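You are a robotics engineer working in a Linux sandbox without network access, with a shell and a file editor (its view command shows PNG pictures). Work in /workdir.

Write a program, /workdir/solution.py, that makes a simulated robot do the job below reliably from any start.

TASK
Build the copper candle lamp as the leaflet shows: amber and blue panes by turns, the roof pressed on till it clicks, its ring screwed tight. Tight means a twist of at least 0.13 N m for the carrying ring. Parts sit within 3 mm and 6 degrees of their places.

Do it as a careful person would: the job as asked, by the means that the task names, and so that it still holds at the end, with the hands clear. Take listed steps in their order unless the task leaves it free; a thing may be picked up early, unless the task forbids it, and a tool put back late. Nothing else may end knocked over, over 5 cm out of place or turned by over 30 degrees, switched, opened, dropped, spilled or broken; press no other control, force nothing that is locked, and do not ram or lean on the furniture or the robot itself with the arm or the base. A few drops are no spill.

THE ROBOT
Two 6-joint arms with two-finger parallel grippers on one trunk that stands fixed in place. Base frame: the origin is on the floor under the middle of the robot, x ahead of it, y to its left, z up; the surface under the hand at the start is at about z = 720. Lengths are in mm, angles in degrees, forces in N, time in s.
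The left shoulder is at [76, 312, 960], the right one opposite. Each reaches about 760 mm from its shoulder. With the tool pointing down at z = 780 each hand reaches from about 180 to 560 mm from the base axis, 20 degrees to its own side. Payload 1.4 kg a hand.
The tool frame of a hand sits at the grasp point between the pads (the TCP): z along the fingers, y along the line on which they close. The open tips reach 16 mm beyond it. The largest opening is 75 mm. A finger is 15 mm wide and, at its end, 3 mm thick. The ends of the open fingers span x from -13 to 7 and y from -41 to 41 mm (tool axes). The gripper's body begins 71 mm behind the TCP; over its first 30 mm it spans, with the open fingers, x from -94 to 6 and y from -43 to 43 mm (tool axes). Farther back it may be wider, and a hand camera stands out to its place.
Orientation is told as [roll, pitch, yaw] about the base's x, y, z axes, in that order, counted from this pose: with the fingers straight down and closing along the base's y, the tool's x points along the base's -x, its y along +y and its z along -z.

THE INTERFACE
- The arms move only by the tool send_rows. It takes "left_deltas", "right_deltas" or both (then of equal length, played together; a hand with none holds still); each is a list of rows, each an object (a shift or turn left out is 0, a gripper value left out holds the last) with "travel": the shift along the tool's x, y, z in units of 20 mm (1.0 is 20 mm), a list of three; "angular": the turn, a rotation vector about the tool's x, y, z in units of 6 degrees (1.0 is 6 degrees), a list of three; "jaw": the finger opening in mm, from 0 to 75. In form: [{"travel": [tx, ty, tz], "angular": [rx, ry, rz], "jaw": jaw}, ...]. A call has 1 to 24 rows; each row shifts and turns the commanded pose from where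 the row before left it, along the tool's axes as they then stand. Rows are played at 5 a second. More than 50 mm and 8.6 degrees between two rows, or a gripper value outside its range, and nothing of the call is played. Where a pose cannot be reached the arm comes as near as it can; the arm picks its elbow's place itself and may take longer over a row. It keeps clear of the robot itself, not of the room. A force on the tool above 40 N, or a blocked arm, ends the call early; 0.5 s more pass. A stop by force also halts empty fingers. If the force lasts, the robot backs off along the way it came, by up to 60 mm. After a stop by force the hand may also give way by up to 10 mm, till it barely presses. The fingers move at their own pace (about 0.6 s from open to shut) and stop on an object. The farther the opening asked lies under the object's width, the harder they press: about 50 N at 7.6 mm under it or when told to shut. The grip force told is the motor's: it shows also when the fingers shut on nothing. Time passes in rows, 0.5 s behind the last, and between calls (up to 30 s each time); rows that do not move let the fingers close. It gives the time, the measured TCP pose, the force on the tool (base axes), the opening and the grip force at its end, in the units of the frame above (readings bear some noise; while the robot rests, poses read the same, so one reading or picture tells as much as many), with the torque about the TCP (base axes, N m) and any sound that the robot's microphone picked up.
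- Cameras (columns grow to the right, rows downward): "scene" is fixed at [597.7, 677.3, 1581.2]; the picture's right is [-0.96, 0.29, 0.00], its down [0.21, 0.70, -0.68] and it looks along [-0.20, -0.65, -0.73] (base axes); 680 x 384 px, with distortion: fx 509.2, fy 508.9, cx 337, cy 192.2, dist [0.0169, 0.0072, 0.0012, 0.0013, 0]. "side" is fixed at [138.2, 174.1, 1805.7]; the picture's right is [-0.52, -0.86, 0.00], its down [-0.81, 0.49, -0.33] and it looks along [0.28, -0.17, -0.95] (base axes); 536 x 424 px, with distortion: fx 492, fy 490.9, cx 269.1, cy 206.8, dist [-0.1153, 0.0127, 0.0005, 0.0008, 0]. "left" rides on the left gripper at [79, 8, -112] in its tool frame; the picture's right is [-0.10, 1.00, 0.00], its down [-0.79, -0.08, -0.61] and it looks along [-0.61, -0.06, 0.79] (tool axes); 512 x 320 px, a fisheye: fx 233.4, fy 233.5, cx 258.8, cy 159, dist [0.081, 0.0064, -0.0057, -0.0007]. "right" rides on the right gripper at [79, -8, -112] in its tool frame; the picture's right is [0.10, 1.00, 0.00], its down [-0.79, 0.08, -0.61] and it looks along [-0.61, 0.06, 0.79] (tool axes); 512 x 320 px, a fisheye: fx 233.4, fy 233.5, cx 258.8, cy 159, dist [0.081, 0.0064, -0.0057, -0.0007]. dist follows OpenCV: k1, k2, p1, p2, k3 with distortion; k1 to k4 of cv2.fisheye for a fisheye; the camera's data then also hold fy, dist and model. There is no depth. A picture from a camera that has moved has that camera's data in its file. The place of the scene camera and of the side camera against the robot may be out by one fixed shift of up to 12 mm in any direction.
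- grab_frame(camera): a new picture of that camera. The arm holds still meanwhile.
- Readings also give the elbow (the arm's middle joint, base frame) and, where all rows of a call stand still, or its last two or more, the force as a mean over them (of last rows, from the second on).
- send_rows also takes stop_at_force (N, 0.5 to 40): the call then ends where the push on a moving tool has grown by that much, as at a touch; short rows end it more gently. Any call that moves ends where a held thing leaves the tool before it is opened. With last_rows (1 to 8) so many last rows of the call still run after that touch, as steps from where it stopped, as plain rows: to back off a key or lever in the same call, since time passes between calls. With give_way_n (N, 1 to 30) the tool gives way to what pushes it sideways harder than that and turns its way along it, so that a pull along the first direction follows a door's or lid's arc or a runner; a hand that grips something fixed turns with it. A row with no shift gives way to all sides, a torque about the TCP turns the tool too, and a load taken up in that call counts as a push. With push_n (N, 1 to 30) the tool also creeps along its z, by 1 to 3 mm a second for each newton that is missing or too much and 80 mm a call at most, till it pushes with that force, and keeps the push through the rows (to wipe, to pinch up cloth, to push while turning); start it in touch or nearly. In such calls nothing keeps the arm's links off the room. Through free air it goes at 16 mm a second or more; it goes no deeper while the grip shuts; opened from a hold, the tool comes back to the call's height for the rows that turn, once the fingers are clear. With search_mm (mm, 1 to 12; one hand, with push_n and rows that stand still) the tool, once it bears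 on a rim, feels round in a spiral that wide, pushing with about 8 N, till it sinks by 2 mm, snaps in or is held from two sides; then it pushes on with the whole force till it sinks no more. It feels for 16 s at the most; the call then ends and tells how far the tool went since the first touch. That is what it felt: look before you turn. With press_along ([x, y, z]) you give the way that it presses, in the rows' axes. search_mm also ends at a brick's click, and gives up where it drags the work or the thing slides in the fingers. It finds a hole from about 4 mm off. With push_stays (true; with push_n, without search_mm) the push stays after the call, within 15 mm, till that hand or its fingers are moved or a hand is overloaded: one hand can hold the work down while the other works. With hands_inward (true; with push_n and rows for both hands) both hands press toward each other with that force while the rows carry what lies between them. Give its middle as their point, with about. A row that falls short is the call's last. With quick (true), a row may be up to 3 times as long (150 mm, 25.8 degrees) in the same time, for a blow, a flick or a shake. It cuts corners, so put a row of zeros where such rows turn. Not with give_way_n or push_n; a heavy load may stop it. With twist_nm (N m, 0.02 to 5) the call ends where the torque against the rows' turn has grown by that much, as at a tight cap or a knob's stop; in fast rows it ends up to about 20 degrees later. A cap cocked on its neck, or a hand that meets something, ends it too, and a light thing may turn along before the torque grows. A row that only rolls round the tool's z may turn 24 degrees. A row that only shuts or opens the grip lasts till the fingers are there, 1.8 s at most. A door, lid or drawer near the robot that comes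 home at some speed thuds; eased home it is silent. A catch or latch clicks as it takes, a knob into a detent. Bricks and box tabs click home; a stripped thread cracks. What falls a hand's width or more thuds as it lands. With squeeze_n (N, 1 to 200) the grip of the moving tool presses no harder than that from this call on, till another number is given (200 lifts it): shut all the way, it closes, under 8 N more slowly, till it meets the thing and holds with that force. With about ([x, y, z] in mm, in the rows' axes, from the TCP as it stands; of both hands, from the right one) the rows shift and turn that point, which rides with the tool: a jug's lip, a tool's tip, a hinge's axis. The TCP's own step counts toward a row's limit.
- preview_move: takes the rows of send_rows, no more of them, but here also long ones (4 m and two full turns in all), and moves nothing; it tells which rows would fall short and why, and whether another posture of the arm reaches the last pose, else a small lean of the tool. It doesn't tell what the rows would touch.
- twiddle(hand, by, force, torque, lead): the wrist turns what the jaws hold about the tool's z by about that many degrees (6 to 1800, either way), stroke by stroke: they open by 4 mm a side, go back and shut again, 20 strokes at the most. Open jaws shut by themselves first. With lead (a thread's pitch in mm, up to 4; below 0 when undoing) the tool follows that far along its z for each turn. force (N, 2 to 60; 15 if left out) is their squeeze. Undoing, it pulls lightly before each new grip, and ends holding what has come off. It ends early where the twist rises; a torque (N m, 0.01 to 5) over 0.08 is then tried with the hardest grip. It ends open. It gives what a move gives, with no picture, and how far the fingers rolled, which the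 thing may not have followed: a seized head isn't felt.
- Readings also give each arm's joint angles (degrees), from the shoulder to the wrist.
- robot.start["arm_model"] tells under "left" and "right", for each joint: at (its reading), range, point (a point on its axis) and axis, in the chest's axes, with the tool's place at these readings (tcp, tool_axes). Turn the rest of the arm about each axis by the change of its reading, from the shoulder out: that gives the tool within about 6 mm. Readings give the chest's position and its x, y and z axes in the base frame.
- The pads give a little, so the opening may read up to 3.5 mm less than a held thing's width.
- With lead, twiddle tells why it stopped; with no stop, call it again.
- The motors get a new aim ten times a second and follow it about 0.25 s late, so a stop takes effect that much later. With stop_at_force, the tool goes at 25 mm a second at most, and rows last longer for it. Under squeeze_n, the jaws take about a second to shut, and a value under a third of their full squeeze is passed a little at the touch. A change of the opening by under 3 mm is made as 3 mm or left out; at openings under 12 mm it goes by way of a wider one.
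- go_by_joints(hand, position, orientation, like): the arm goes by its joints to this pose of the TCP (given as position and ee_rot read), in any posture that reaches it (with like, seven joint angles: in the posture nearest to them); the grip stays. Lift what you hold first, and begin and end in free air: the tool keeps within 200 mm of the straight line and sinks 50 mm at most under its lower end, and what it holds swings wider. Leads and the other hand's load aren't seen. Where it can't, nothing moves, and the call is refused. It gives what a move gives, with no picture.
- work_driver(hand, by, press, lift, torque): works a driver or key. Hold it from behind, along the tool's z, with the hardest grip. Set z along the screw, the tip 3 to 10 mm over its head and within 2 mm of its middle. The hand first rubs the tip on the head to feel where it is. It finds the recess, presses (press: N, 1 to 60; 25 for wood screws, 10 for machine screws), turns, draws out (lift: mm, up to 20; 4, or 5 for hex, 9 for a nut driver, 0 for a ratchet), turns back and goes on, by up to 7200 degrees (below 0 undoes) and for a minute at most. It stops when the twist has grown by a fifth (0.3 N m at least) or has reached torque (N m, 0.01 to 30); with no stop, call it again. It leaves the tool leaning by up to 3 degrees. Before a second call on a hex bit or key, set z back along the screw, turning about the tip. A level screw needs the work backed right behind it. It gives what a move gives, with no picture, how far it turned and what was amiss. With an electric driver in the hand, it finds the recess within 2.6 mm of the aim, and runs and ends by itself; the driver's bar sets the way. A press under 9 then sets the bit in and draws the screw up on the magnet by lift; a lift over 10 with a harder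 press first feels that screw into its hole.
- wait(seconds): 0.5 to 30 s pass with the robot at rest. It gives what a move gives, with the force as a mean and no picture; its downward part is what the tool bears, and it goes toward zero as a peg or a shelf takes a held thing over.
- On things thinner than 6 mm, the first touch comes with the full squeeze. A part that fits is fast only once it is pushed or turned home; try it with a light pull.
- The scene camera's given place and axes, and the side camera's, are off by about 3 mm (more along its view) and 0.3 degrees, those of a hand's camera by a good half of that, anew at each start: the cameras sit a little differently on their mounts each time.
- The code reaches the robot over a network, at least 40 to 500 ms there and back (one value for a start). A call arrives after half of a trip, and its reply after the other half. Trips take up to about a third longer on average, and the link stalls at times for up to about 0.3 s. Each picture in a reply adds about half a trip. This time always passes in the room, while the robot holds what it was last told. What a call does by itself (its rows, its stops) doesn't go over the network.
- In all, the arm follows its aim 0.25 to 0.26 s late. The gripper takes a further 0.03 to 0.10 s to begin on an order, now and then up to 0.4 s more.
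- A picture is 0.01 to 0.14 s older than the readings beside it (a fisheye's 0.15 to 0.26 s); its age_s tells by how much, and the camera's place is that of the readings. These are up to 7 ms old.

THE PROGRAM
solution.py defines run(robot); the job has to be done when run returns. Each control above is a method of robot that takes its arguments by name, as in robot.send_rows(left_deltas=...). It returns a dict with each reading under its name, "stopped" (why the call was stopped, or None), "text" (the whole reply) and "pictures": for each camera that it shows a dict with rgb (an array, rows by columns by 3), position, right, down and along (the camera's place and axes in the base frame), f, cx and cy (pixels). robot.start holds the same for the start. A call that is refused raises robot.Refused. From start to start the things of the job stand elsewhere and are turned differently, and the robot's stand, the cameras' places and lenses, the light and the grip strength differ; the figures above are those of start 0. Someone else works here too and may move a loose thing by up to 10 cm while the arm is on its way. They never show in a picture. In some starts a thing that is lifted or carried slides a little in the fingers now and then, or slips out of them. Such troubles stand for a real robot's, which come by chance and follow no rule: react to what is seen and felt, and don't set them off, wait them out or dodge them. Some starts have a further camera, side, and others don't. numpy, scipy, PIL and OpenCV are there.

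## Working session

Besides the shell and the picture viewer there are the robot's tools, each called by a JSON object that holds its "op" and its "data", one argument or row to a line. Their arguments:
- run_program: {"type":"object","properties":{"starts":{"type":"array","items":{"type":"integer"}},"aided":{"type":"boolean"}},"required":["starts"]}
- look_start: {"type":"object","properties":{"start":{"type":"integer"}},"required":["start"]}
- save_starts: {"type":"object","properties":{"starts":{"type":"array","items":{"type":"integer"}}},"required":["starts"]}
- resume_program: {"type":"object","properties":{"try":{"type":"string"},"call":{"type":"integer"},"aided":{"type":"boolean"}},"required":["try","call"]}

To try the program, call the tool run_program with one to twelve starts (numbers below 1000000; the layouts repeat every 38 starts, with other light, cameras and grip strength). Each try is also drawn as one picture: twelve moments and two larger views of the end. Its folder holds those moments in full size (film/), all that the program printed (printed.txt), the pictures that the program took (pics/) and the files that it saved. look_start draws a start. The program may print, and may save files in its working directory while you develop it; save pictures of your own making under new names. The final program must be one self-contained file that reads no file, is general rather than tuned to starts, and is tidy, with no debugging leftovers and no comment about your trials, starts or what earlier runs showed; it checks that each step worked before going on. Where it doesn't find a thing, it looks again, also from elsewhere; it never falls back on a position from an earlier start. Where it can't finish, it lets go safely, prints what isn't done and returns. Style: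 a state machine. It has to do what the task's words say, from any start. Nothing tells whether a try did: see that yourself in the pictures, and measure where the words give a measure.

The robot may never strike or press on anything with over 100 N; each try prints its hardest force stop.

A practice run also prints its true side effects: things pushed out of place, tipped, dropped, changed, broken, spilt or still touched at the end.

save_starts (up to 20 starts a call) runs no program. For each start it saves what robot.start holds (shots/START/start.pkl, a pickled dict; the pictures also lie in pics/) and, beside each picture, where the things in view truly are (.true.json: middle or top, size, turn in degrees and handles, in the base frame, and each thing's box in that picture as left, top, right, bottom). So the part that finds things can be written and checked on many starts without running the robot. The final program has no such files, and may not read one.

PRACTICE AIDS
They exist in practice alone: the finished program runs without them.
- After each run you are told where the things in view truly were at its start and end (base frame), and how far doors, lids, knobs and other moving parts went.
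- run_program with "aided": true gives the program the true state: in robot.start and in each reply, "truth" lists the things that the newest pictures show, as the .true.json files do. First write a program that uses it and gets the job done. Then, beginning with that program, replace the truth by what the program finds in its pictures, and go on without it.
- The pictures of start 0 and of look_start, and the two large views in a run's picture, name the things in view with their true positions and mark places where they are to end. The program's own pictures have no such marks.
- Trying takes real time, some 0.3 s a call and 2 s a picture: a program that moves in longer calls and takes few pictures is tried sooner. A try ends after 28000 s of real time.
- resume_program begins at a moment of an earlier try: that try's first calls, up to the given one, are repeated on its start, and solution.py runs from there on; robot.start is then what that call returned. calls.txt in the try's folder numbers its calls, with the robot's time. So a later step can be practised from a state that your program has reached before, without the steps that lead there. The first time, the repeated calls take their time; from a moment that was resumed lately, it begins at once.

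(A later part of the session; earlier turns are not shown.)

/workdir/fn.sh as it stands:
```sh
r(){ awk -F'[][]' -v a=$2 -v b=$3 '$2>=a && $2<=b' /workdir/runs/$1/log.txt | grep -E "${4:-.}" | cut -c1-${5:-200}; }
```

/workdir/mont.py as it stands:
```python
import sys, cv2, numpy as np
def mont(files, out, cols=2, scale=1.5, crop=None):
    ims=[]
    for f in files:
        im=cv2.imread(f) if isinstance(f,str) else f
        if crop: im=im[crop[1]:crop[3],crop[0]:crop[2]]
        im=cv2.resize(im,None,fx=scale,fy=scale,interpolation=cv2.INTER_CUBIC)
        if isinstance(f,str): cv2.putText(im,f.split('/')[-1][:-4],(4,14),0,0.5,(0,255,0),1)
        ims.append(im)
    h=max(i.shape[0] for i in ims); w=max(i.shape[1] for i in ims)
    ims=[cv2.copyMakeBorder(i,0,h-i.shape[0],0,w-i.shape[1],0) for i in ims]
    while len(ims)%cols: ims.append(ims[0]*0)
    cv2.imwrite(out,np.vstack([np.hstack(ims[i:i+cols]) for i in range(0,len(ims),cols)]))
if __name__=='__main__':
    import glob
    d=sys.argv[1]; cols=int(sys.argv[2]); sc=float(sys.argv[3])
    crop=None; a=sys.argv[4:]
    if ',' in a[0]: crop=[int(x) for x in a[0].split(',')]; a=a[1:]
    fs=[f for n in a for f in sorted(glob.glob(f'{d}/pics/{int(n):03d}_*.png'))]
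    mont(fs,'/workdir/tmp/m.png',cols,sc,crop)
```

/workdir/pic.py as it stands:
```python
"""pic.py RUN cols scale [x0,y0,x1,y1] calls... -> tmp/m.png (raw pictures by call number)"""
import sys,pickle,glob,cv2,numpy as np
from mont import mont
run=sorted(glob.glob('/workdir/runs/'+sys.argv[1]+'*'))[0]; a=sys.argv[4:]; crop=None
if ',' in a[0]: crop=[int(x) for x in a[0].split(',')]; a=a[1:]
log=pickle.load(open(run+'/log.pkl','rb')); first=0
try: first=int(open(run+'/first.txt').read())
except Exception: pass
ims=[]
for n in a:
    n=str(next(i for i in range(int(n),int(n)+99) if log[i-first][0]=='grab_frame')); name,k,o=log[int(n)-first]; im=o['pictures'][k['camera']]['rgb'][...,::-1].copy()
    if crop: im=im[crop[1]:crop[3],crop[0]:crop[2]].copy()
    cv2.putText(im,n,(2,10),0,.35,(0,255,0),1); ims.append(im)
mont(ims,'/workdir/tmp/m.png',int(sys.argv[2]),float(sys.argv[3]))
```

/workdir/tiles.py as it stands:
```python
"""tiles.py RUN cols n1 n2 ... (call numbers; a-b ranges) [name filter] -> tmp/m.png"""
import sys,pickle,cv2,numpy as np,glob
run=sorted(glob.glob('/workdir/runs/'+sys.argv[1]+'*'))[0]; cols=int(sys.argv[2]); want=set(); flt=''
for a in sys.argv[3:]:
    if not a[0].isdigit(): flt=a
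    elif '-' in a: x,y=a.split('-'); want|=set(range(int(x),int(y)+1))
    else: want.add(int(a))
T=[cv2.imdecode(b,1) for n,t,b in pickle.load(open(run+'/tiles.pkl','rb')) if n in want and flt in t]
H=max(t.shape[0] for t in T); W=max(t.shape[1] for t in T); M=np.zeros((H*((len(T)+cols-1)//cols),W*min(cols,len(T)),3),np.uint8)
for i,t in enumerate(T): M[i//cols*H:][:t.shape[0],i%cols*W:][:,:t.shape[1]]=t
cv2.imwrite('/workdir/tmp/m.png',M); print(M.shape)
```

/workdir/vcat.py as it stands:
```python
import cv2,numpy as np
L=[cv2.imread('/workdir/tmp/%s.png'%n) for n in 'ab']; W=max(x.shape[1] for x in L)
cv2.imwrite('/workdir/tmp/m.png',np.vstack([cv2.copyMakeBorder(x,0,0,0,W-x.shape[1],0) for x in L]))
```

View /workdir/tmp/m.png

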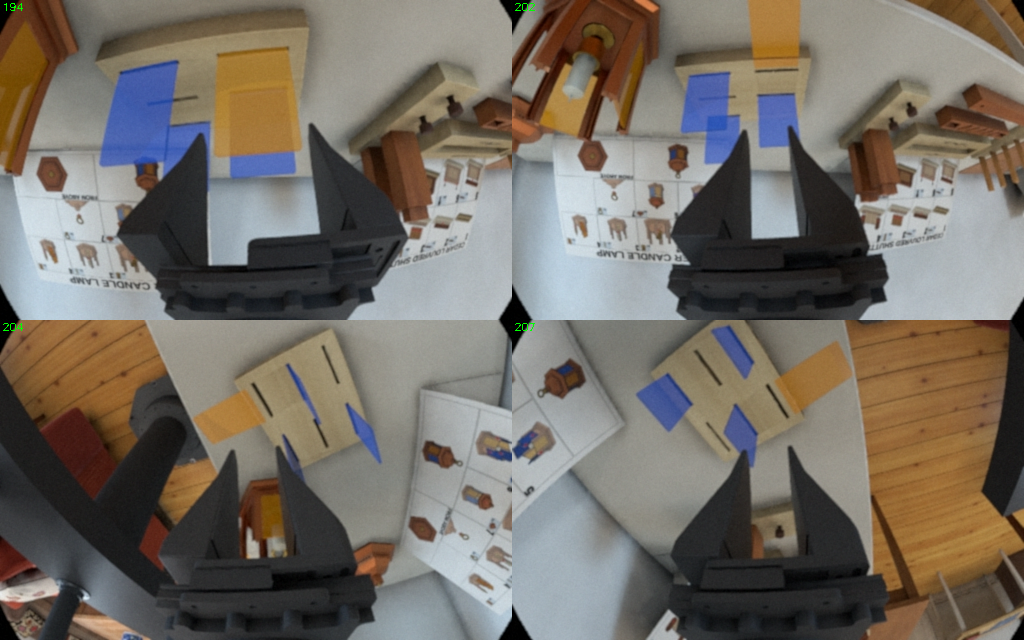

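```bash
cd /workdir; . ./fn.sh; echo S2; r 031_start2 52 112 "rel|press|Setb|STATE|held|jaws" 190 | grep -v "STATE choose"; echo S5; r 031_start5 338 372 "" 190 | grep -v "see held"
```

```text
S2
[54]   jaws left 0 -> 28.8 N 31.2
[56]   see held holder 0.85/0.72 ('grip', array([ 5.7, -0.3, 21.6]), 'tilt 0.1') 
[56] STATE put_in ['holder'] holder left 0.49 meet=False spot=None t=95
[58]   see held holder 0.63/0.73 ('grip', array([ 5.7, -0.4, 21.6]), 'tilt 0.4') 
[58]   rel [-0.3 3.5 137.6 yaw -59.5 tilt 0.4] F [0.9, -1.1, 0.4] lag [-1.1  2.3  2.7] true [-3.  4.] z138.0 t1 ft0
[60]   see held holder 0.69/0.74 ('grip', array([ 5.7, -0.4, 21.6]), 'tilt 0.3') 
[60]   rel [0.5 1.7 135.9 yaw -59.5 tilt 0.2] F [1.1, -0.4, -1.1] lag [-1.6  2.4  2.8] true [-1.  2.] z136.0 t1 ft0
[62]   rel [0.4 2.6 44.5 yaw -59.6 tilt 0.2] F [-0.9, 1.2, 0.9] lag [-2.4  2.   4.5] true [-2.  3.] z45.0 t1 ft0
[64]   rel [0.9 0.4 42.0 yaw -59.2 tilt 0.3] F [-1.9, 1.8, -0.4] lag [-2.   1.8  3.5] true [-1.  1.] z42.0 t1 ft0
[66]   rel [-0.0 1.7 26.7 yaw -59.2 tilt 0.3] F [-0.1, -0.1, 0.5] lag [-1.8  0.9  4.2] true [-2.  2.] z26.0 t1 ft0
[68]   rel [0.5 -1.3 24.8 yaw -59.0 tilt 0.2] F [-2.4, 3.0, -0.2] lag [-0.6 -0.6  4.5] true [ 0. -1.] z25.0 t1 ft0
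[70]   rel [-0.8 1.0 22.7 yaw -59.1 tilt 0.2] F [0.9, -0.9, -0.6] lag [-1.3  0.2  3.1] true [-2.  1.] z22.0 t1 ft0
[72]   rel [0.8 -0.8 24.1 yaw -59.1 tilt 0.1] F [-2.5, 2.2, -0.4] lag [-0.2  0.1  3.4] true [0. 0.] z24.0 t1 ft0
[73]   press (5,) {'search_mm': 4} [0.4, -0.8, 8.0] None ['the left tool went since the first touch: [0.2, 0.2, -0.3]']
[74]   rel [0.5 -1.3 13.0 yaw -59.1 tilt 1.2] F [0.4, -0.8, 8.0] lag [0. 0. 0.] true [0. 0.] z13.0 t0 ft0
[75]   jaws left 39 -> 38.6 N 0.0
[76] STATE pick ['candle'] candle left 1.00 meet=False spot=None t=132
[77]   jaws left 42 -> 41.8 N 0.1
[84]   jaws left 0 -> 21.2 N 14.4
[86]   see held candle 0.79/0.49 ('grip', array([-0.7, -0.4, 23.4]), 'tilt 0.4') 
[86] STATE put_in ['candle'] candle left 1.00 meet=False spot=None t=145
[88]   see held candle 0.90/0.54 ('grip', array([ 1.5, -0.9, 20.5]), 'tilt 2.0') 
[88]   rel [-5.2 3.0 135.8 yaw -70.2 tilt 2.0] F [-0.6, 0.8, -1.0] lag [-0.7  1.1  0.6] true [-5. -1.] z133.0 t1 ft0
[90]   see held candle 0.78/0.52 ('grip', array([ 1.5, -0.9, 20.5]), 'tilt 1.3') 
[90]   rel [-0.4 -0.7 135.1 yaw -70.1 tilt 1.1] F [-2.5, 3.1, -1.5] lag [-0.1  0.2  0.4] true [ 0. -2.] z132.0 t2 ft0
[92]   rel [0.6 -0.7 82.5 yaw -70.1 tilt 0.1] F [-0.2, -0.2, 1.2] lag [ 0.6 -0.1  3.3] true [ 2. -3.] z79.0 t3 ft0
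[94]   rel [1.2 0.1 64.2 yaw -69.8 tilt 0.1] F [-1.8, 1.5, 0.1] lag [ 0.4 -0.1  2.9] true [ 2. -2.] z61.0 t3 ft0
[95]   press (5,) {'search_mm': 4} [-0.6, 1.0, 5.0] None ['the left tool went since the first touch: [0.0, 0.3, -0.2]']
[96]   rel [0.6 0.8 44.7 yaw -69.0 tilt 0.9] F [-0.6, 1.0, 5.0] lag [0. 0. 0.] true [ 2. -1.] z41.0 t2 ft0
[98]   rel [0.4 1.2 53.4 yaw -69.7 tilt 0.5] F [-1.9, 1.2, -0.6] lag [ 1.1  1.1 -6.3] true [ 1. -1.] z49.0 t3 ft0
[100]   rel [0.6 1.2 60.2 yaw -69.8 tilt 0.5] F [0.1, -0.5, -1.1] lag [ 0.7  1.4 -6. ] true [ 1. -1.] z56.0 t3 ft0
[102]   rel [0.7 0.4 62.0 yaw -69.9 tilt 0.4] F [2.6, -0.4, -2.0] lag [ 0.7  1.3 -6.2] true [ 2. -2.] z58.0 t3 ft0
[103]   press (5,) {'search_mm': 4} [-3.3, 2.8, 4.5] None ['the left tool went since the first touch: [0.2, 0.4, -0.2]']
[104]   rel [0.3 0.5 44.5 yaw -69.0 tilt 0.5] F [-3.3, 2.8, 4.5] lag [0. 0. 0.] true [ 2. -1.] z41.0 t2 ft0
[106]   rel [0.2 1.9 53.9 yaw -69.5 tilt 0.3] F [0.4, -0.3, -1.1] lag [ 0.4  2.1 -5.2] true [ 0. -1.] z50.0 t3 ft0
[108]   rel [0.5 0.9 61.4 yaw -69.5 tilt 0.4] F [-0.5, -0.6, -0.9] lag [ 1.   2.1 -4.1] true [ 1. -2.] z58.0 t3 ft0
[109]   press (5,) {'search_mm': 4} [-4.3, 3.4, 5.7] None ['the left tool went since the first touch: [0.3, 0.7, -0.2]']
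[110]   rel [0.3 1.0 44.6 yaw -69.6 tilt 0.4] F [-4.3, 3.4, 5.7] lag [0. 0. 0.] true [ 2. -1.] z41.0 t2 ft0
[110] Setback: the candle does not go into its seat
[110] STATE recover ['candle'] candle left 1.00 meet=False spot=None t=220
S5
[341]   see frame 0.89/0.68 [328.8 -0.9 721.3 yaw 45.1 tilt 0.3] [333.0, 0.0, 780.0] y-75.0 t0
[342]   see frame 0.92/0.41 [328.4 -0.3 722.0 yaw 45.9 tilt 0.4] [333.0, 0.0, 780.0] y-75.0 t0
[344]   see frame 0.92/0.43 [328.1 -1.1 722.4 yaw 45.8 tilt 0.3] [333.0, 0.0, 780.0] y-75.0 t0
[344]   rel [-1.9 1.5 211.7 yaw -70.1 tilt 0.9] F [1.4, -1.9, 0.6] lag [-2.4 -0.2  1.4] true [-3.  0.] z213.0 t0 ft0
[346]   see frame 0.91/0.45 [327.7 -0.9 721.9 yaw 45.9 tilt 0.4] [333.0, 0.0, 780.0] y-75.0 t0
[346]   rel [0.2 -1.4 213.7 yaw -69.9 tilt 1.1] F [-2.0, 1.9, -2.1] lag [-1.2 -0.7  2.7] true [ 0. -1.] z215.0 t1 ft0
[347]   see frame 0.89/0.56 [329.3 -0.5 720.9 yaw 45.3 tilt 0.2] [333.0, 0.0, 780.0] y-75.0 t0
[348]   see frame 0.90/0.45 [327.6 -1.0 721.9 yaw 45.9 tilt 0.4] [333.0, 0.0, 780.0] y-75.0 t0
[350]   see frame 0.93/0.43 [328.5 -1.3 721.5 yaw 45.9 tilt 0.3] [333.0, 0.0, 780.0] y-75.0 t0
[350]   rel [-1.5 1.6 205.0 yaw -70.1 tilt 1.9] F [0.4, 0.2, 0.7] lag [-1.8  0.8  2.8] true [-3.  0.] z206.0 t1 ft0
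[352]   see frame 0.94/0.43 [327.6 -1.2 721.8 yaw 45.8 tilt 0.3] [333.0, 0.0, 780.0] y-75.0 t0
[352]   rel [-0.6 -1.2 204.0 yaw -69.8 tilt 0.9] F [-1.1, 1.2, -1.9] lag [-1.4 -0.8  2.1] true [ 0. -1.] z205.0 t1 ft0
[354]   see frame 0.94/0.43 [328.1 -1.5 721.7 yaw 45.7 tilt 0.3] [333.0, 0.0, 780.0] y-75.0 t0
[354]   rel [0.6 0.2 205.2 yaw -69.7 tilt 0.6] F [-0.7, 0.8, -1.6] lag [-0.8 -0.1  2.4] true [1. 0.] z205.0 t2 ft0
[355]   press (4,) {'rows': 8} [-3.9, 4.2, 3.9] None []
[356]   see frame 0.94/0.43 [328.6 -1.3 720.9 yaw 45.9 tilt 0.2] [333.0, 0.0, 780.0] y-75.0 t0
[358]   twist (90, 5) gone 89.6 [-3.8, 2.3, 2.8] [0.05, -0.04, 0.07]
[359]   jaws left 26 -> 25.5 N 0.1
[361]   see frame 0.84/0.35 [328.5 -1.1 721.2 yaw 45.3 tilt 0.2] [333.0, 0.0, 780.0] y-75.0 t0
[361] Setback: the ring is not where it was
[361] STATE recover ['ring'] ring right 0.68 meet=True spot=None t=613
[363]   jaws left 38 -> 37.5 N 0.0
[365]   jaws right 47 -> 47.2 N 0.1
[371] cand ring 3 [(0.08, 0.3, 227, -132, 0), (0.08, 0.26, 237, -75, 0), (0.07, 0.24, 231, -34, 0)]
```

```bash
cd /workdir && python tiles.py 031_start2 4 86-90 held; cp tmp/m.png tmp/a.png; python pic.py 031_start5 3 1.6 150,0,360,200 356 361 364; cp tmp/m.png tmp/b.png; python vcat.py; . ./fn.sh; r 031_start5 356 362 "" 250
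```

```text
(330, 585, 3)
[356]   see frame 0.94/0.43 [328.6 -1.3 720.9 yaw 45.9 tilt 0.2] [333.0, 0.0, 780.0] y-75.0 t0
[358]   twist (90, 5) gone 89.6 [-3.8, 2.3, 2.8] [0.05, -0.04, 0.07]
[359]   jaws left 26 -> 25.5 N 0.1
[361]   see frame 0.84/0.35 [328.5 -1.1 721.2 yaw 45.3 tilt 0.2] [333.0, 0.0, 780.0] y-75.0 t0
[361] Setback: the ring is not where it was
[361] STATE recover ['ring'] ring right 0.68 meet=True spot=None t=613
```

View /workdir/tmp/m.png

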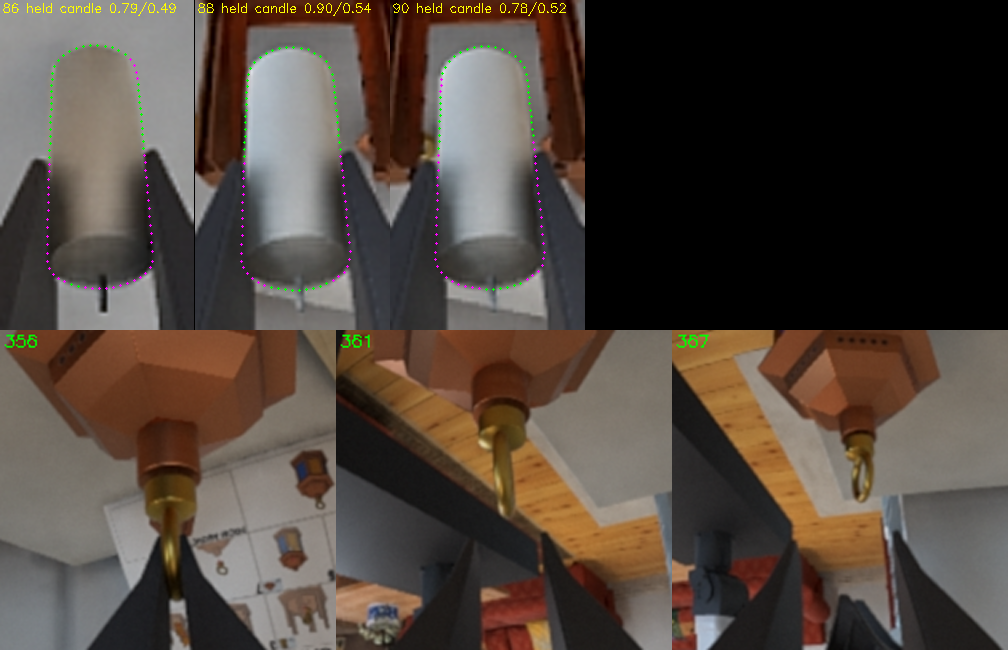

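```bash
cd /workdir && wc -l src/*.py && cat build.sh
```

```text
  245 src/a_geometry.py
  189 src/b_shapes.py
  200 src/c_vision.py
  331 src/d_motion.py
  223 src/e_scout.py
  271 src/f_plan.py
  308 src/g_work.py
  140 src/h_job.py
 1907 total
#!/bin/bash
cd /workdir; cat src/[a-z]_*.py > lamp.py
```

```bash
cd /workdir && cat src/a_geometry.py src/b_shapes.py
```

```text
"""Builds the copper candle lamp: frame, holder, candle, panes, roof, carrying ring.

The parts are found and measured by fitting their outlines to the hand cameras' pictures.
Every look at the frame also refines the arms' calibration.  Lengths are in mm, angles in
degrees; poses are 4 x 4 matrices in the base frame unless their name says otherwise.
"""
import collections
import copy
import itertools
import re

import cv2
import numpy as np
from scipy.spatial.distance import cdist
from scipy.spatial.transform import Rotation

TABLE = 720.0
UP = np.array([0.0, 0.0, 1.0])


class Trouble(Exception):
    """A step did not go as it should."""


class Lost(Trouble):
    """A thing is not where it was thought to be."""

    def __init__(self, name):
        super().__init__(f"the {name} is not where it was")
        self.name = name


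class Awkward(Trouble):
    """A part has to be set down and taken anew."""


# ---------------------------------------------------------------- geometry

def pose(rotation=None, at=(0, 0, 0)):
    matrix = np.eye(4)
    if rotation is not None:
        matrix[:3, :3] = rotation
    matrix[:3, 3] = at
    return matrix


def shift(x=0.0, y=0.0, z=0.0):
    return pose(at=(x, y, z))


def turn(x=0.0, y=0.0, z=0.0):
    return pose(cv2.Rodrigues(np.radians([float(x), float(y), float(z)]))[0])


def inverse(matrix):
    return pose(matrix[:3, :3].T, -matrix[:3, :3].T @ matrix[:3, 3])


def apply(matrix, points):
    return np.asarray(points, float) @ matrix[:3, :3].T + matrix[:3, 3]


def turn_vector(matrix):
    return Rotation.from_matrix(matrix[:3, :3]).as_rotvec(degrees=True)


def turn_about(point, vector):
    return shift(*point) @ turn(*vector) @ shift(*-np.asarray(point, float))


def gap(a, b):
    """Distance and angle between two poses."""
    cosine = (np.sum(a[:3, :3] * b[:3, :3]) - 1) / 2
    return np.linalg.norm(a[:3, 3] - b[:3, 3]), np.degrees(np.arccos(np.clip(cosine, -1, 1)))


def between(a, b, share):
    rotation = a @ turn(*turn_vector(inverse(a) @ b) * share)
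    return pose(rotation[:3, :3], a[:3, 3] + share * (b[:3, 3] - a[:3, 3]))


def bearing(vector):
    return np.degrees(np.arctan2(vector[1], vector[0]))


def tilt(matrix):
    return np.degrees(np.arccos(np.clip(matrix[2, 2], -1, 1)))


def wrap(angle, period=360.0):
    return (angle + period / 2) % period - period / 2


def unit(vector):
    return vector / (np.linalg.norm(vector, axis=-1, keepdims=True) + 1e-9)


def ramp(value, zero, one):
    return np.clip((value - zero) / (one - zero), 0, 1)


def tool_pose(at, yaw, lean):
    """Fingers down, then leant so that they point toward the bearing yaw."""
    return shift(*at) @ turn(z=yaw) @ turn(y=180 - lean)


# ---------------------------------------------------------------- arm kinematics

SHOULDER = {"left": np.array([60.0, 300.0, 960.0]), "right": np.array([60.0, -300.0, 960.0])}
SHOULDER_OFFSET, UPPER_ARM, FOREARM, FOREARM_BEND, WRIST_LINK = 20.0, 264.0, 252.25, 13.76, 74.0
WRIST_IN_TOOL = np.array([-44.0, 0.0, -166.3])
HEADING_PLAY = 0.13
JOINT_LOW = np.array([-148.0, -88.0, 24.0, -88.0, -88.0, -118.0])
JOINT_HIGH = np.array([148.0, 118.0, 175.0, 88.0, 88.0, 118.0])


def arm_chain(side, joints):
    """Shoulder, elbow and both wrist points, and the tool's pose."""
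    heading, upper, elbow, pitch, sideways, roll = np.radians(joints)
    out = np.array([np.cos(heading), np.sin(heading), 0.0])
    across = np.array([-out[1], out[0], 0.0])
    slope = upper + elbow + pitch
    angles = np.array([np.pi / 2, upper, upper + elbow - np.radians(FOREARM_BEND), slope])
    ways = np.outer(np.sin(angles), out) + np.outer(np.cos(angles), UP)
    lengths = np.array([[SHOULDER_OFFSET], [UPPER_ARM], [FOREARM], [WRIST_LINK]])
    points = SHOULDER[side] + np.cumsum(lengths * ways, axis=0)
    z = np.cos(sideways) * ways[3] + np.sin(sideways) * across
    x0 = np.cos(slope) * out - np.sin(slope) * UP
    y0 = np.cos(sideways) * across - np.sin(sideways) * ways[3]
    axes = np.array([np.cos(roll) * x0 + np.sin(roll) * y0, np.cos(roll) * y0 - np.sin(roll) * x0, z]).T
    return points, pose(axes, points[3] - axes @ WRIST_IN_TOOL)


def forward(side, joints):
    return arm_chain(side, joints)[1]


def solve_joints(side, tool):
    """Joint angles for a tool pose; a pose out of reach gives a straight elbow."""
    wrist = apply(tool, WRIST_IN_TOOL) - SHOULDER[side]
    heading = np.arctan2(wrist[1], wrist[0])
    out = np.array([np.cos(heading), np.sin(heading), 0.0])
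    across = np.array([-out[1], out[0], 0.0])
    x, z = tool[:3, 0], tool[:3, 2]
    slope = np.arctan2(z @ out, z[2]) % (2 * np.pi)
    sideways = np.arcsin(np.clip(z @ across, -1, 1))
    far = wrist @ out - SHOULDER_OFFSET - WRIST_LINK * np.sin(slope)
    high = wrist[2] - WRIST_LINK * np.cos(slope)
    span = np.hypot(far, high)
    cosine = (UPPER_ARM ** 2 + span ** 2 - FOREARM ** 2) / (2 * UPPER_ARM * span)
    upper = np.arctan2(far, high) - np.arccos(np.clip(cosine, -1, 1))
    fore = np.arctan2(far - UPPER_ARM * np.sin(upper), high - UPPER_ARM * np.cos(upper))
    elbow = fore - upper + np.radians(FOREARM_BEND)
    x0 = np.cos(slope) * out - np.sin(slope) * UP
    y0 = np.cos(sideways) * across - np.sin(sideways) * (np.sin(slope) * out + np.cos(slope) * UP)
    return np.degrees([heading, upper, elbow, slope - upper - elbow, sideways, np.arctan2(x @ y0, x @ x0)])


def joint_margin(joints):
    return min((joints - JOINT_LOW).min(), (JOINT_HIGH - joints).min())


def sag(joints):
    """How far the wrist joints yield under the hand's own weight."""
    slope, sideways = np.radians([joints[1:4].sum(), joints[4]])
    return np.array([0, 0, 0, 1.1 * np.sin(slope), -1.0 * np.sin(sideways), 0])


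def read_pose(reply, side):
    axes = Rotation.from_euler("xyz", reply[side + "_ee_rot"], degrees=True).as_matrix()
    return pose(axes @ np.diag([-1.0, 1.0, -1.0]), reply[side + "_position"])


def picture_pose(picture):
    u, _, vt = np.linalg.svd(np.array([picture["right"], picture["down"], picture["along"]]).T)
    return pose(u @ vt, picture["position"])


class Calibration:
    """Kalman filter over each arm's joint offsets and camera mount, and the frame's place."""

    ARM_SPREAD = [0.5, 0.7, 0.7, 2.8, 0.7, 2.6, 0.2, 0.2, 0.2, 1.2, 1.2, 1.5]
    ARM_NOISE = [0.2, 0.2, 0.2, 0.9, 0.9, 0.9]
    FIRST = {"left": 0, "right": 12}
    PLACE = slice(24, 27)

    def __init__(self, start):
        self.state, self.known = np.zeros(27), set()
        self.covariance = np.diag(np.square(self.ARM_SPREAD * 2 + [100.0] * 3))
        self.given_mount = {side: inverse(read_pose(start, side)) @ picture_pose(start["pictures"][side])
                            for side in SHOULDER}

    def errors(self, side, state=None):
        return (self.state if state is None else state)[self.FIRST[side]:][:12]

    def tool(self, side, joints, state=None):
        return forward(side, joints + self.errors(side, state)[:6] + sag(joints))

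    def joints_for(self, side, tool):
        joints = solve_joints(side, tool) - self.errors(side)[:6]
        return joints - sag(joints)

    def mount(self, side, state=None):
        errors = self.errors(side, state)
        return shift(*errors[9:]) @ self.given_mount[side] @ turn(*errors[6:9])

    def frame(self, state=None):
        x, y, yaw = (self.state if state is None else state)[self.PLACE]
        return shift(x, y, TABLE) @ turn(z=yaw)

    def loosen_frame(self, spread, new_pose=None):
        self.covariance[self.PLACE, self.PLACE] += np.eye(3) * spread ** 2
        if new_pose is not None:
            self.state[self.PLACE] = new_pose[0, 3], new_pose[1, 3], bearing(new_pose[:3, 0])

    def learn(self, view, sighting):
        """Takes in a free fit of the frame; tells whether it agreed with what is known."""
        seen = inverse(view.camera) @ sighting.pose
        seen = seen @ turn(z=60 * round((self.state[26] - bearing(sighting.pose[:3, 0])) / 60))
        middle = FRAME.centre

        def misfit(state):
            placed = self.tool(view.side, view.joints, state) @ self.mount(view.side, state) @ seen
            frame = self.frame(state)
            return np.r_[turn_vector(placed @ inverse(frame)), apply(placed, middle) - apply(frame, middle)]

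        lever = np.eye(6)
        lever[3:, :3] = np.cross(np.eye(3), apply(sighting.pose, middle) - view.tool[:3, 3]).T * np.pi / 180
        noise = sighting.covariance + lever @ np.diag(np.square(self.ARM_NOISE)) @ lever.T
        state = self.state
        for _ in range(2):
            residual = misfit(state)
            slope = np.array([misfit(state + step) - residual for step in np.eye(27) * 1e-3]).T * 1e3
            surprise = residual + slope @ (self.state - state)
            weight = np.linalg.inv(slope @ self.covariance @ slope.T + noise)
            gain = self.covariance @ slope.T @ weight
            state = self.state - gain @ surprise
        if surprise @ weight @ surprise > 40:
            return False
        self.state = state
        self.known.add(view.side)
        self.covariance -= gain @ slope @ self.covariance
        return True


# ---------------------------------------------------------------- colours

def hue_saturation_value(image):
    return cv2.split(cv2.cvtColor(np.ascontiguousarray(image, np.float32), cv2.COLOR_RGB2HSV))


def copper(image):
    hue, saturation, value = hue_saturation_value(image)
    hue = wrap(hue)
    return ramp(hue, -8, 2) * ramp(hue, 29, 23) * ramp(saturation, 0.2, 0.4) * ramp(value, 0.05, 0.12)


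def brass(image):
    hue, saturation, value = hue_saturation_value(image)
    return ramp(hue, 26, 34) * ramp(hue, 62, 54) * ramp(saturation, 0.3, 0.55) * ramp(value, 0.05, 0.12)


def wax(image):
    red, green, blue_ = np.moveaxis(image, -1, 0) + 0.02
    yellow = np.log((red + 2 * green) / (3 * blue_))
    likeness = ramp(yellow, 0.015, 0.1) + ramp(green, 1.06, 1.25) * ramp(yellow, -0.02, 0.03)
    return np.minimum(likeness, 1) * ramp(yellow, 0.36, 0.26) * ramp(green, 0.5, 0.65) * ramp(red / green, 1.3, 1.2)


def wax_or_white(image):
    _, saturation, value = hue_saturation_value(image)
    return 0.6 * wax(image) + 0.4 * ramp(saturation, 0.4, 0.25) * ramp(value, 0.4, 1.3)


def amber(image):
    return ramp(image[..., 1] - image[..., 2], -0.6, 0.6) * 2 - 1


def blue(image):
    return -amber(image)


def gripper_black(image):
    _, saturation, value = hue_saturation_value(image)
    return ramp(value, 0.62, 0.45) * np.maximum(ramp(saturation, 0.4, 0.3), ramp(value, 0.12, 0.05))


# ---------------------------------------------------------------- shapes of the parts

def disc(radius, z, corners=24):
    angles = np.arange(corners) * 2 * np.pi / corners
    return np.c_[radius * np.cos(angles), radius * np.sin(angles), np.full(corners, z)]


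def lathed(*profile):
    return np.vstack([disc(radius, z) for radius, z in profile])


def hexagonal(*profile):
    return np.vstack([disc(apothem / np.cos(np.pi / 6), z, 6) for apothem, z in profile])


def lattice(xs, ys, zs):
    return np.array(list(itertools.product(xs, ys, zs)), float)


def cylinder(radius, low, high, x=0.0, y=0.0):
    return [x, y, (low + high) / 2, 0, 0, (high - low) / 2, radius]


def block(xs, ys, zs):
    return [*np.mean([xs, ys, zs], axis=1), *np.ptp([xs, ys, zs], axis=1) / 2, 0]


def solid_distances(local, solids):
    """Signed distances of points (solid, point, xyz) to boxes with rounded upright edges."""
    beyond = np.abs(local - solids[:, None, :3]) - solids[:, None, 3:6]
    x, y, z = beyond[..., 0], beyond[..., 1], beyond[..., 2]
    flat = np.hypot(np.maximum(x, 0), np.maximum(y, 0)) + np.minimum(np.maximum(x, y), 0) - solids[:, None, 6]
    return np.hypot(np.maximum(flat, 0), np.maximum(z, 0)) + np.minimum(np.maximum(flat, z), 0)


class Shape:
    """A part as convex pieces (for its outline) and as solids (for keeping clear of it).

    rests are the ways in which it can lie on the table, each with its period in yaw.
    core are points inside it; halo are points in the free air beside it.
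    """

    def __init__(self, colour, pieces, solids, rests=(), core=(UP,), halo=(UP,)):
        self.colour, self.pieces, self.solids, self.rests = colour, pieces, np.array(solids, float), rests
        self.edge_colour, self.any_edge = (wax_or_white, 0.4) if colour is wax else (colour, 0)
        self.core, self.halo = np.vstack(core), np.vstack(halo)
        corners = np.vstack(pieces)
        self.centre = (corners.min(0) + corners.max(0)) / 2
        self.height = corners[:, 2].max()
        self.hull = corners[np.unique(np.round(corners / 6), axis=0, return_index=True)[1]]


POST_RADIUS, POST_TOP, SLOT_APOTHEM, FLOOR_HEIGHT = 60.4, 119.7, 53.6, 20.0
HOLDER_HEIGHT, CANDLE_HEIGHT, KNOB_TOP, STUD_TOP = 46.0, 56.0, 82.6, 91.0
EYE_CENTRE, EYE_RADIUS, EYE_WIRE, COLLAR_HEIGHT = 30.2, 16.1, 2.9, 11.6
PANE_WIDTH, PANE_HEIGHT, RACK_FLOOR, RACK_TOP = 53.0, 98.0, 8.0, 24.0
HOLDER_SEAT, CANDLE_SEAT, PANE_SEAT, ROOF_SEAT, RING_SEAT, THREAD_START = 13.0, 41.0, 20.0, 111.0, 195.0, 198.0
STANDING = np.eye(4)


def frame_shape():
    section = [(66.5, 0), (61.2, 9.2), (54.2, 5.2), (54.2, -5.2), (61.2, -9.2)]
    post = np.array([(x, y, z) for x, y in section for z in (5, POST_TOP)])
    pieces = [hexagonal((68, 0), (68, 3.8), (58.5, 16)), hexagonal((55.7, 1), (55.7, 32))]
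    pieces += [apply(turn(z=60 * k), post) for k in range(6)]
    solids = [cylinder(76, 0, 12), cylinder(65, 0, 32)]
    solids += [cylinder(9, 0, POST_TOP, x, y) for x, y, _ in disc(POST_RADIUS, 0, 6)]
    core = [disc(POST_RADIUS, z, 6) for z in (48, 72, 96, 112)] + [disc(60, 8, 12), disc(25, 16, 6)]
    halo = [disc(92, 0, 18)] + [apply(turn(z=30), disc(64, z, 6)) for z in (96, 112)]
    return Shape(copper, pieces, solids, [(STANDING, 60)], core, halo)


def roof_shape():
    pieces = [hexagonal((60.6, 0), (60.6, 10)), hexagonal((69, 9.5), (69, 10.7), (46.7, 22.7)),
              hexagonal((46.7, 10), (46.7, 34.5), (34, 51.1), (7.8, 65.1)), lathed((13.8, 50), (13.8, KNOB_TOP))]
    solids = [cylinder(78, 0, 14), cylinder(62, 0, 24), cylinder(51, 0, 42), cylinder(35, 0, 56),
              cylinder(14, 0, KNOB_TOP), cylinder(3, 0, STUD_TOP)]
    core = [disc(70, 10, 6), disc(58, 16, 12), disc(40, 32, 6), disc(20, 48, 6), disc(4, 72, 3)]
    halo = [apply(turn(z=30), disc(79, 10, 6)), disc(90, 10, 18)]
    return Shape(copper, pieces, solids, [(STANDING, 60)], core, halo)


def holder_shape():
    pieces = [lathed((19, 0), (19, 7), (6.5, 13)), lathed((6.5, 7), (6.5, 25)), lathed((15, 23.5), (15, HOLDER_HEIGHT))]
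    lying = shift(z=19) @ turn(y=96)
    core = [disc(13, 4, 6), disc(10, 28, 4), disc(11, 40, 6)]
    return Shape(brass, pieces, [cylinder(19, 0, 12), cylinder(15, 0, HOLDER_HEIGHT)], [(STANDING, 1), (lying, 360)],
                 core, [disc(30, 0, 10), disc(26, 44, 10), disc(1, 60, 2)])


def candle_shape():
    lying = shift(z=11) @ turn(y=90)
    core = [disc(5, z, 4) for z in (8, 20, 32, 48)]
    halo = [disc(20, z, 8) for z in (0, 28, 56)] + [disc(1, 76, 2)]
    return Shape(wax, [lathed((11, 0), (11, CANDLE_HEIGHT))], [cylinder(11, 0, 61)], [(STANDING, 1), (lying, 180)],
                 core, halo)


def ring_shape():
    def circle(radius, corners):
        return apply(shift(z=EYE_CENTRE) @ turn(x=90), disc(radius, 0, corners))

    wire = apply(shift(x=EYE_RADIUS) @ turn(x=90), disc(EYE_WIRE, 0, 10))
    link = np.vstack([wire, apply(turn(z=20), wire)])
    pieces = [lathed((10.7, 0), (10.7, COLLAR_HEIGHT))]
    pieces += [apply(shift(z=EYE_CENTRE) @ turn(x=90) @ turn(z=20 * k), link) for k in range(18)]
    solids = [cylinder(11, 0, COLLAR_HEIGHT), block((-19, 19), (-3, 3), (COLLAR_HEIGHT, 50))]
    lying = shift(z=13) @ turn(x=102.5)
    core = [circle(EYE_RADIUS, 12), disc(6, 3, 4), disc(6, 9, 4)]
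    halo = [circle(5, 6), circle(27, 12)[:7], lattice((-19, 19), (0,), (0, 6)), lattice((-6, 6), (0,), (-10,))]
    return Shape(brass, pieces, solids, [(lying, 360), (STANDING, 180)], core, halo)


def pane_shape(colour):
    half = PANE_WIDTH / 2
    sheet = lattice((-1.5, 1.5), (-half, half), (0, PANE_HEIGHT))
    lying = shift(z=1.5) @ turn(y=90)
    core = [lattice((0,), (-21, 0, 21), (24, 48, 72, 90))]
    halo = [lattice((0,), (-33, 33), (24, 48, 72, 90)), lattice((0,), (-21, 0, 21), (106,))]
    shape = Shape(colour, [sheet], [block((-1.5, 1.5), (-half, half), (0, PANE_HEIGHT))],
                  [(shift(z=RACK_FLOOR), 180), (lying, 180)], core, halo)
    shape.hull = lattice((0,), np.linspace(-half, half, 5), np.linspace(0, PANE_HEIGHT, 6))
    return shape


FRAME, ROOF, HOLDER, CANDLE, RING = frame_shape(), roof_shape(), holder_shape(), candle_shape(), ring_shape()
ROOFED_FRAME = Shape(copper, FRAME.pieces + [piece + ROOF_SEAT * UP for piece in ROOF.pieces],
                     np.vstack([FRAME.solids, ROOF.solids + np.eye(7)[2] * ROOF_SEAT]), FRAME.rests,
                     [FRAME.core, ROOF.core + ROOF_SEAT * UP], [disc(92, 0, 18), ROOF.halo + ROOF_SEAT * UP])
PANE = {"amber": pane_shape(amber), "blue": pane_shape(blue)}
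RACK = Shape(None, [lattice((-70, 70), (-85, 85), (0, RACK_TOP))], [block((-70, 70), (-85, 85), (0, RACK_TOP))])
RACK_SLOTS = {f"{colour} pane {row + 2}": shift(50 * row, 43 * side * (1 if row else -1), RACK_FLOOR)
              for colour, side in (("amber", -1), ("blue", 1)) for row in (-1, 0, 1)}


def filled_rack_shape(slots):
    """The rack is recognised by the blue panes in it."""
    pane = PANE["blue"]
    sheet = lattice((-1.5, 1.5), (-PANE_WIDTH / 2, PANE_WIDTH / 2), (RACK_TOP - RACK_FLOOR, PANE_HEIGHT))
    return Shape(blue, [apply(slot, sheet) for slot in slots], [], [(STANDING, 360)],
                 [apply(slot, pane.core) for slot in slots], [apply(slot, pane.halo) for slot in slots])


SHAPES = {"frame": FRAME, "roof": ROOF, "holder": HOLDER, "candle": CANDLE, "ring": RING, "rack": RACK,
          **{name: PANE[name.split()[0]] for name in RACK_SLOTS}}
```

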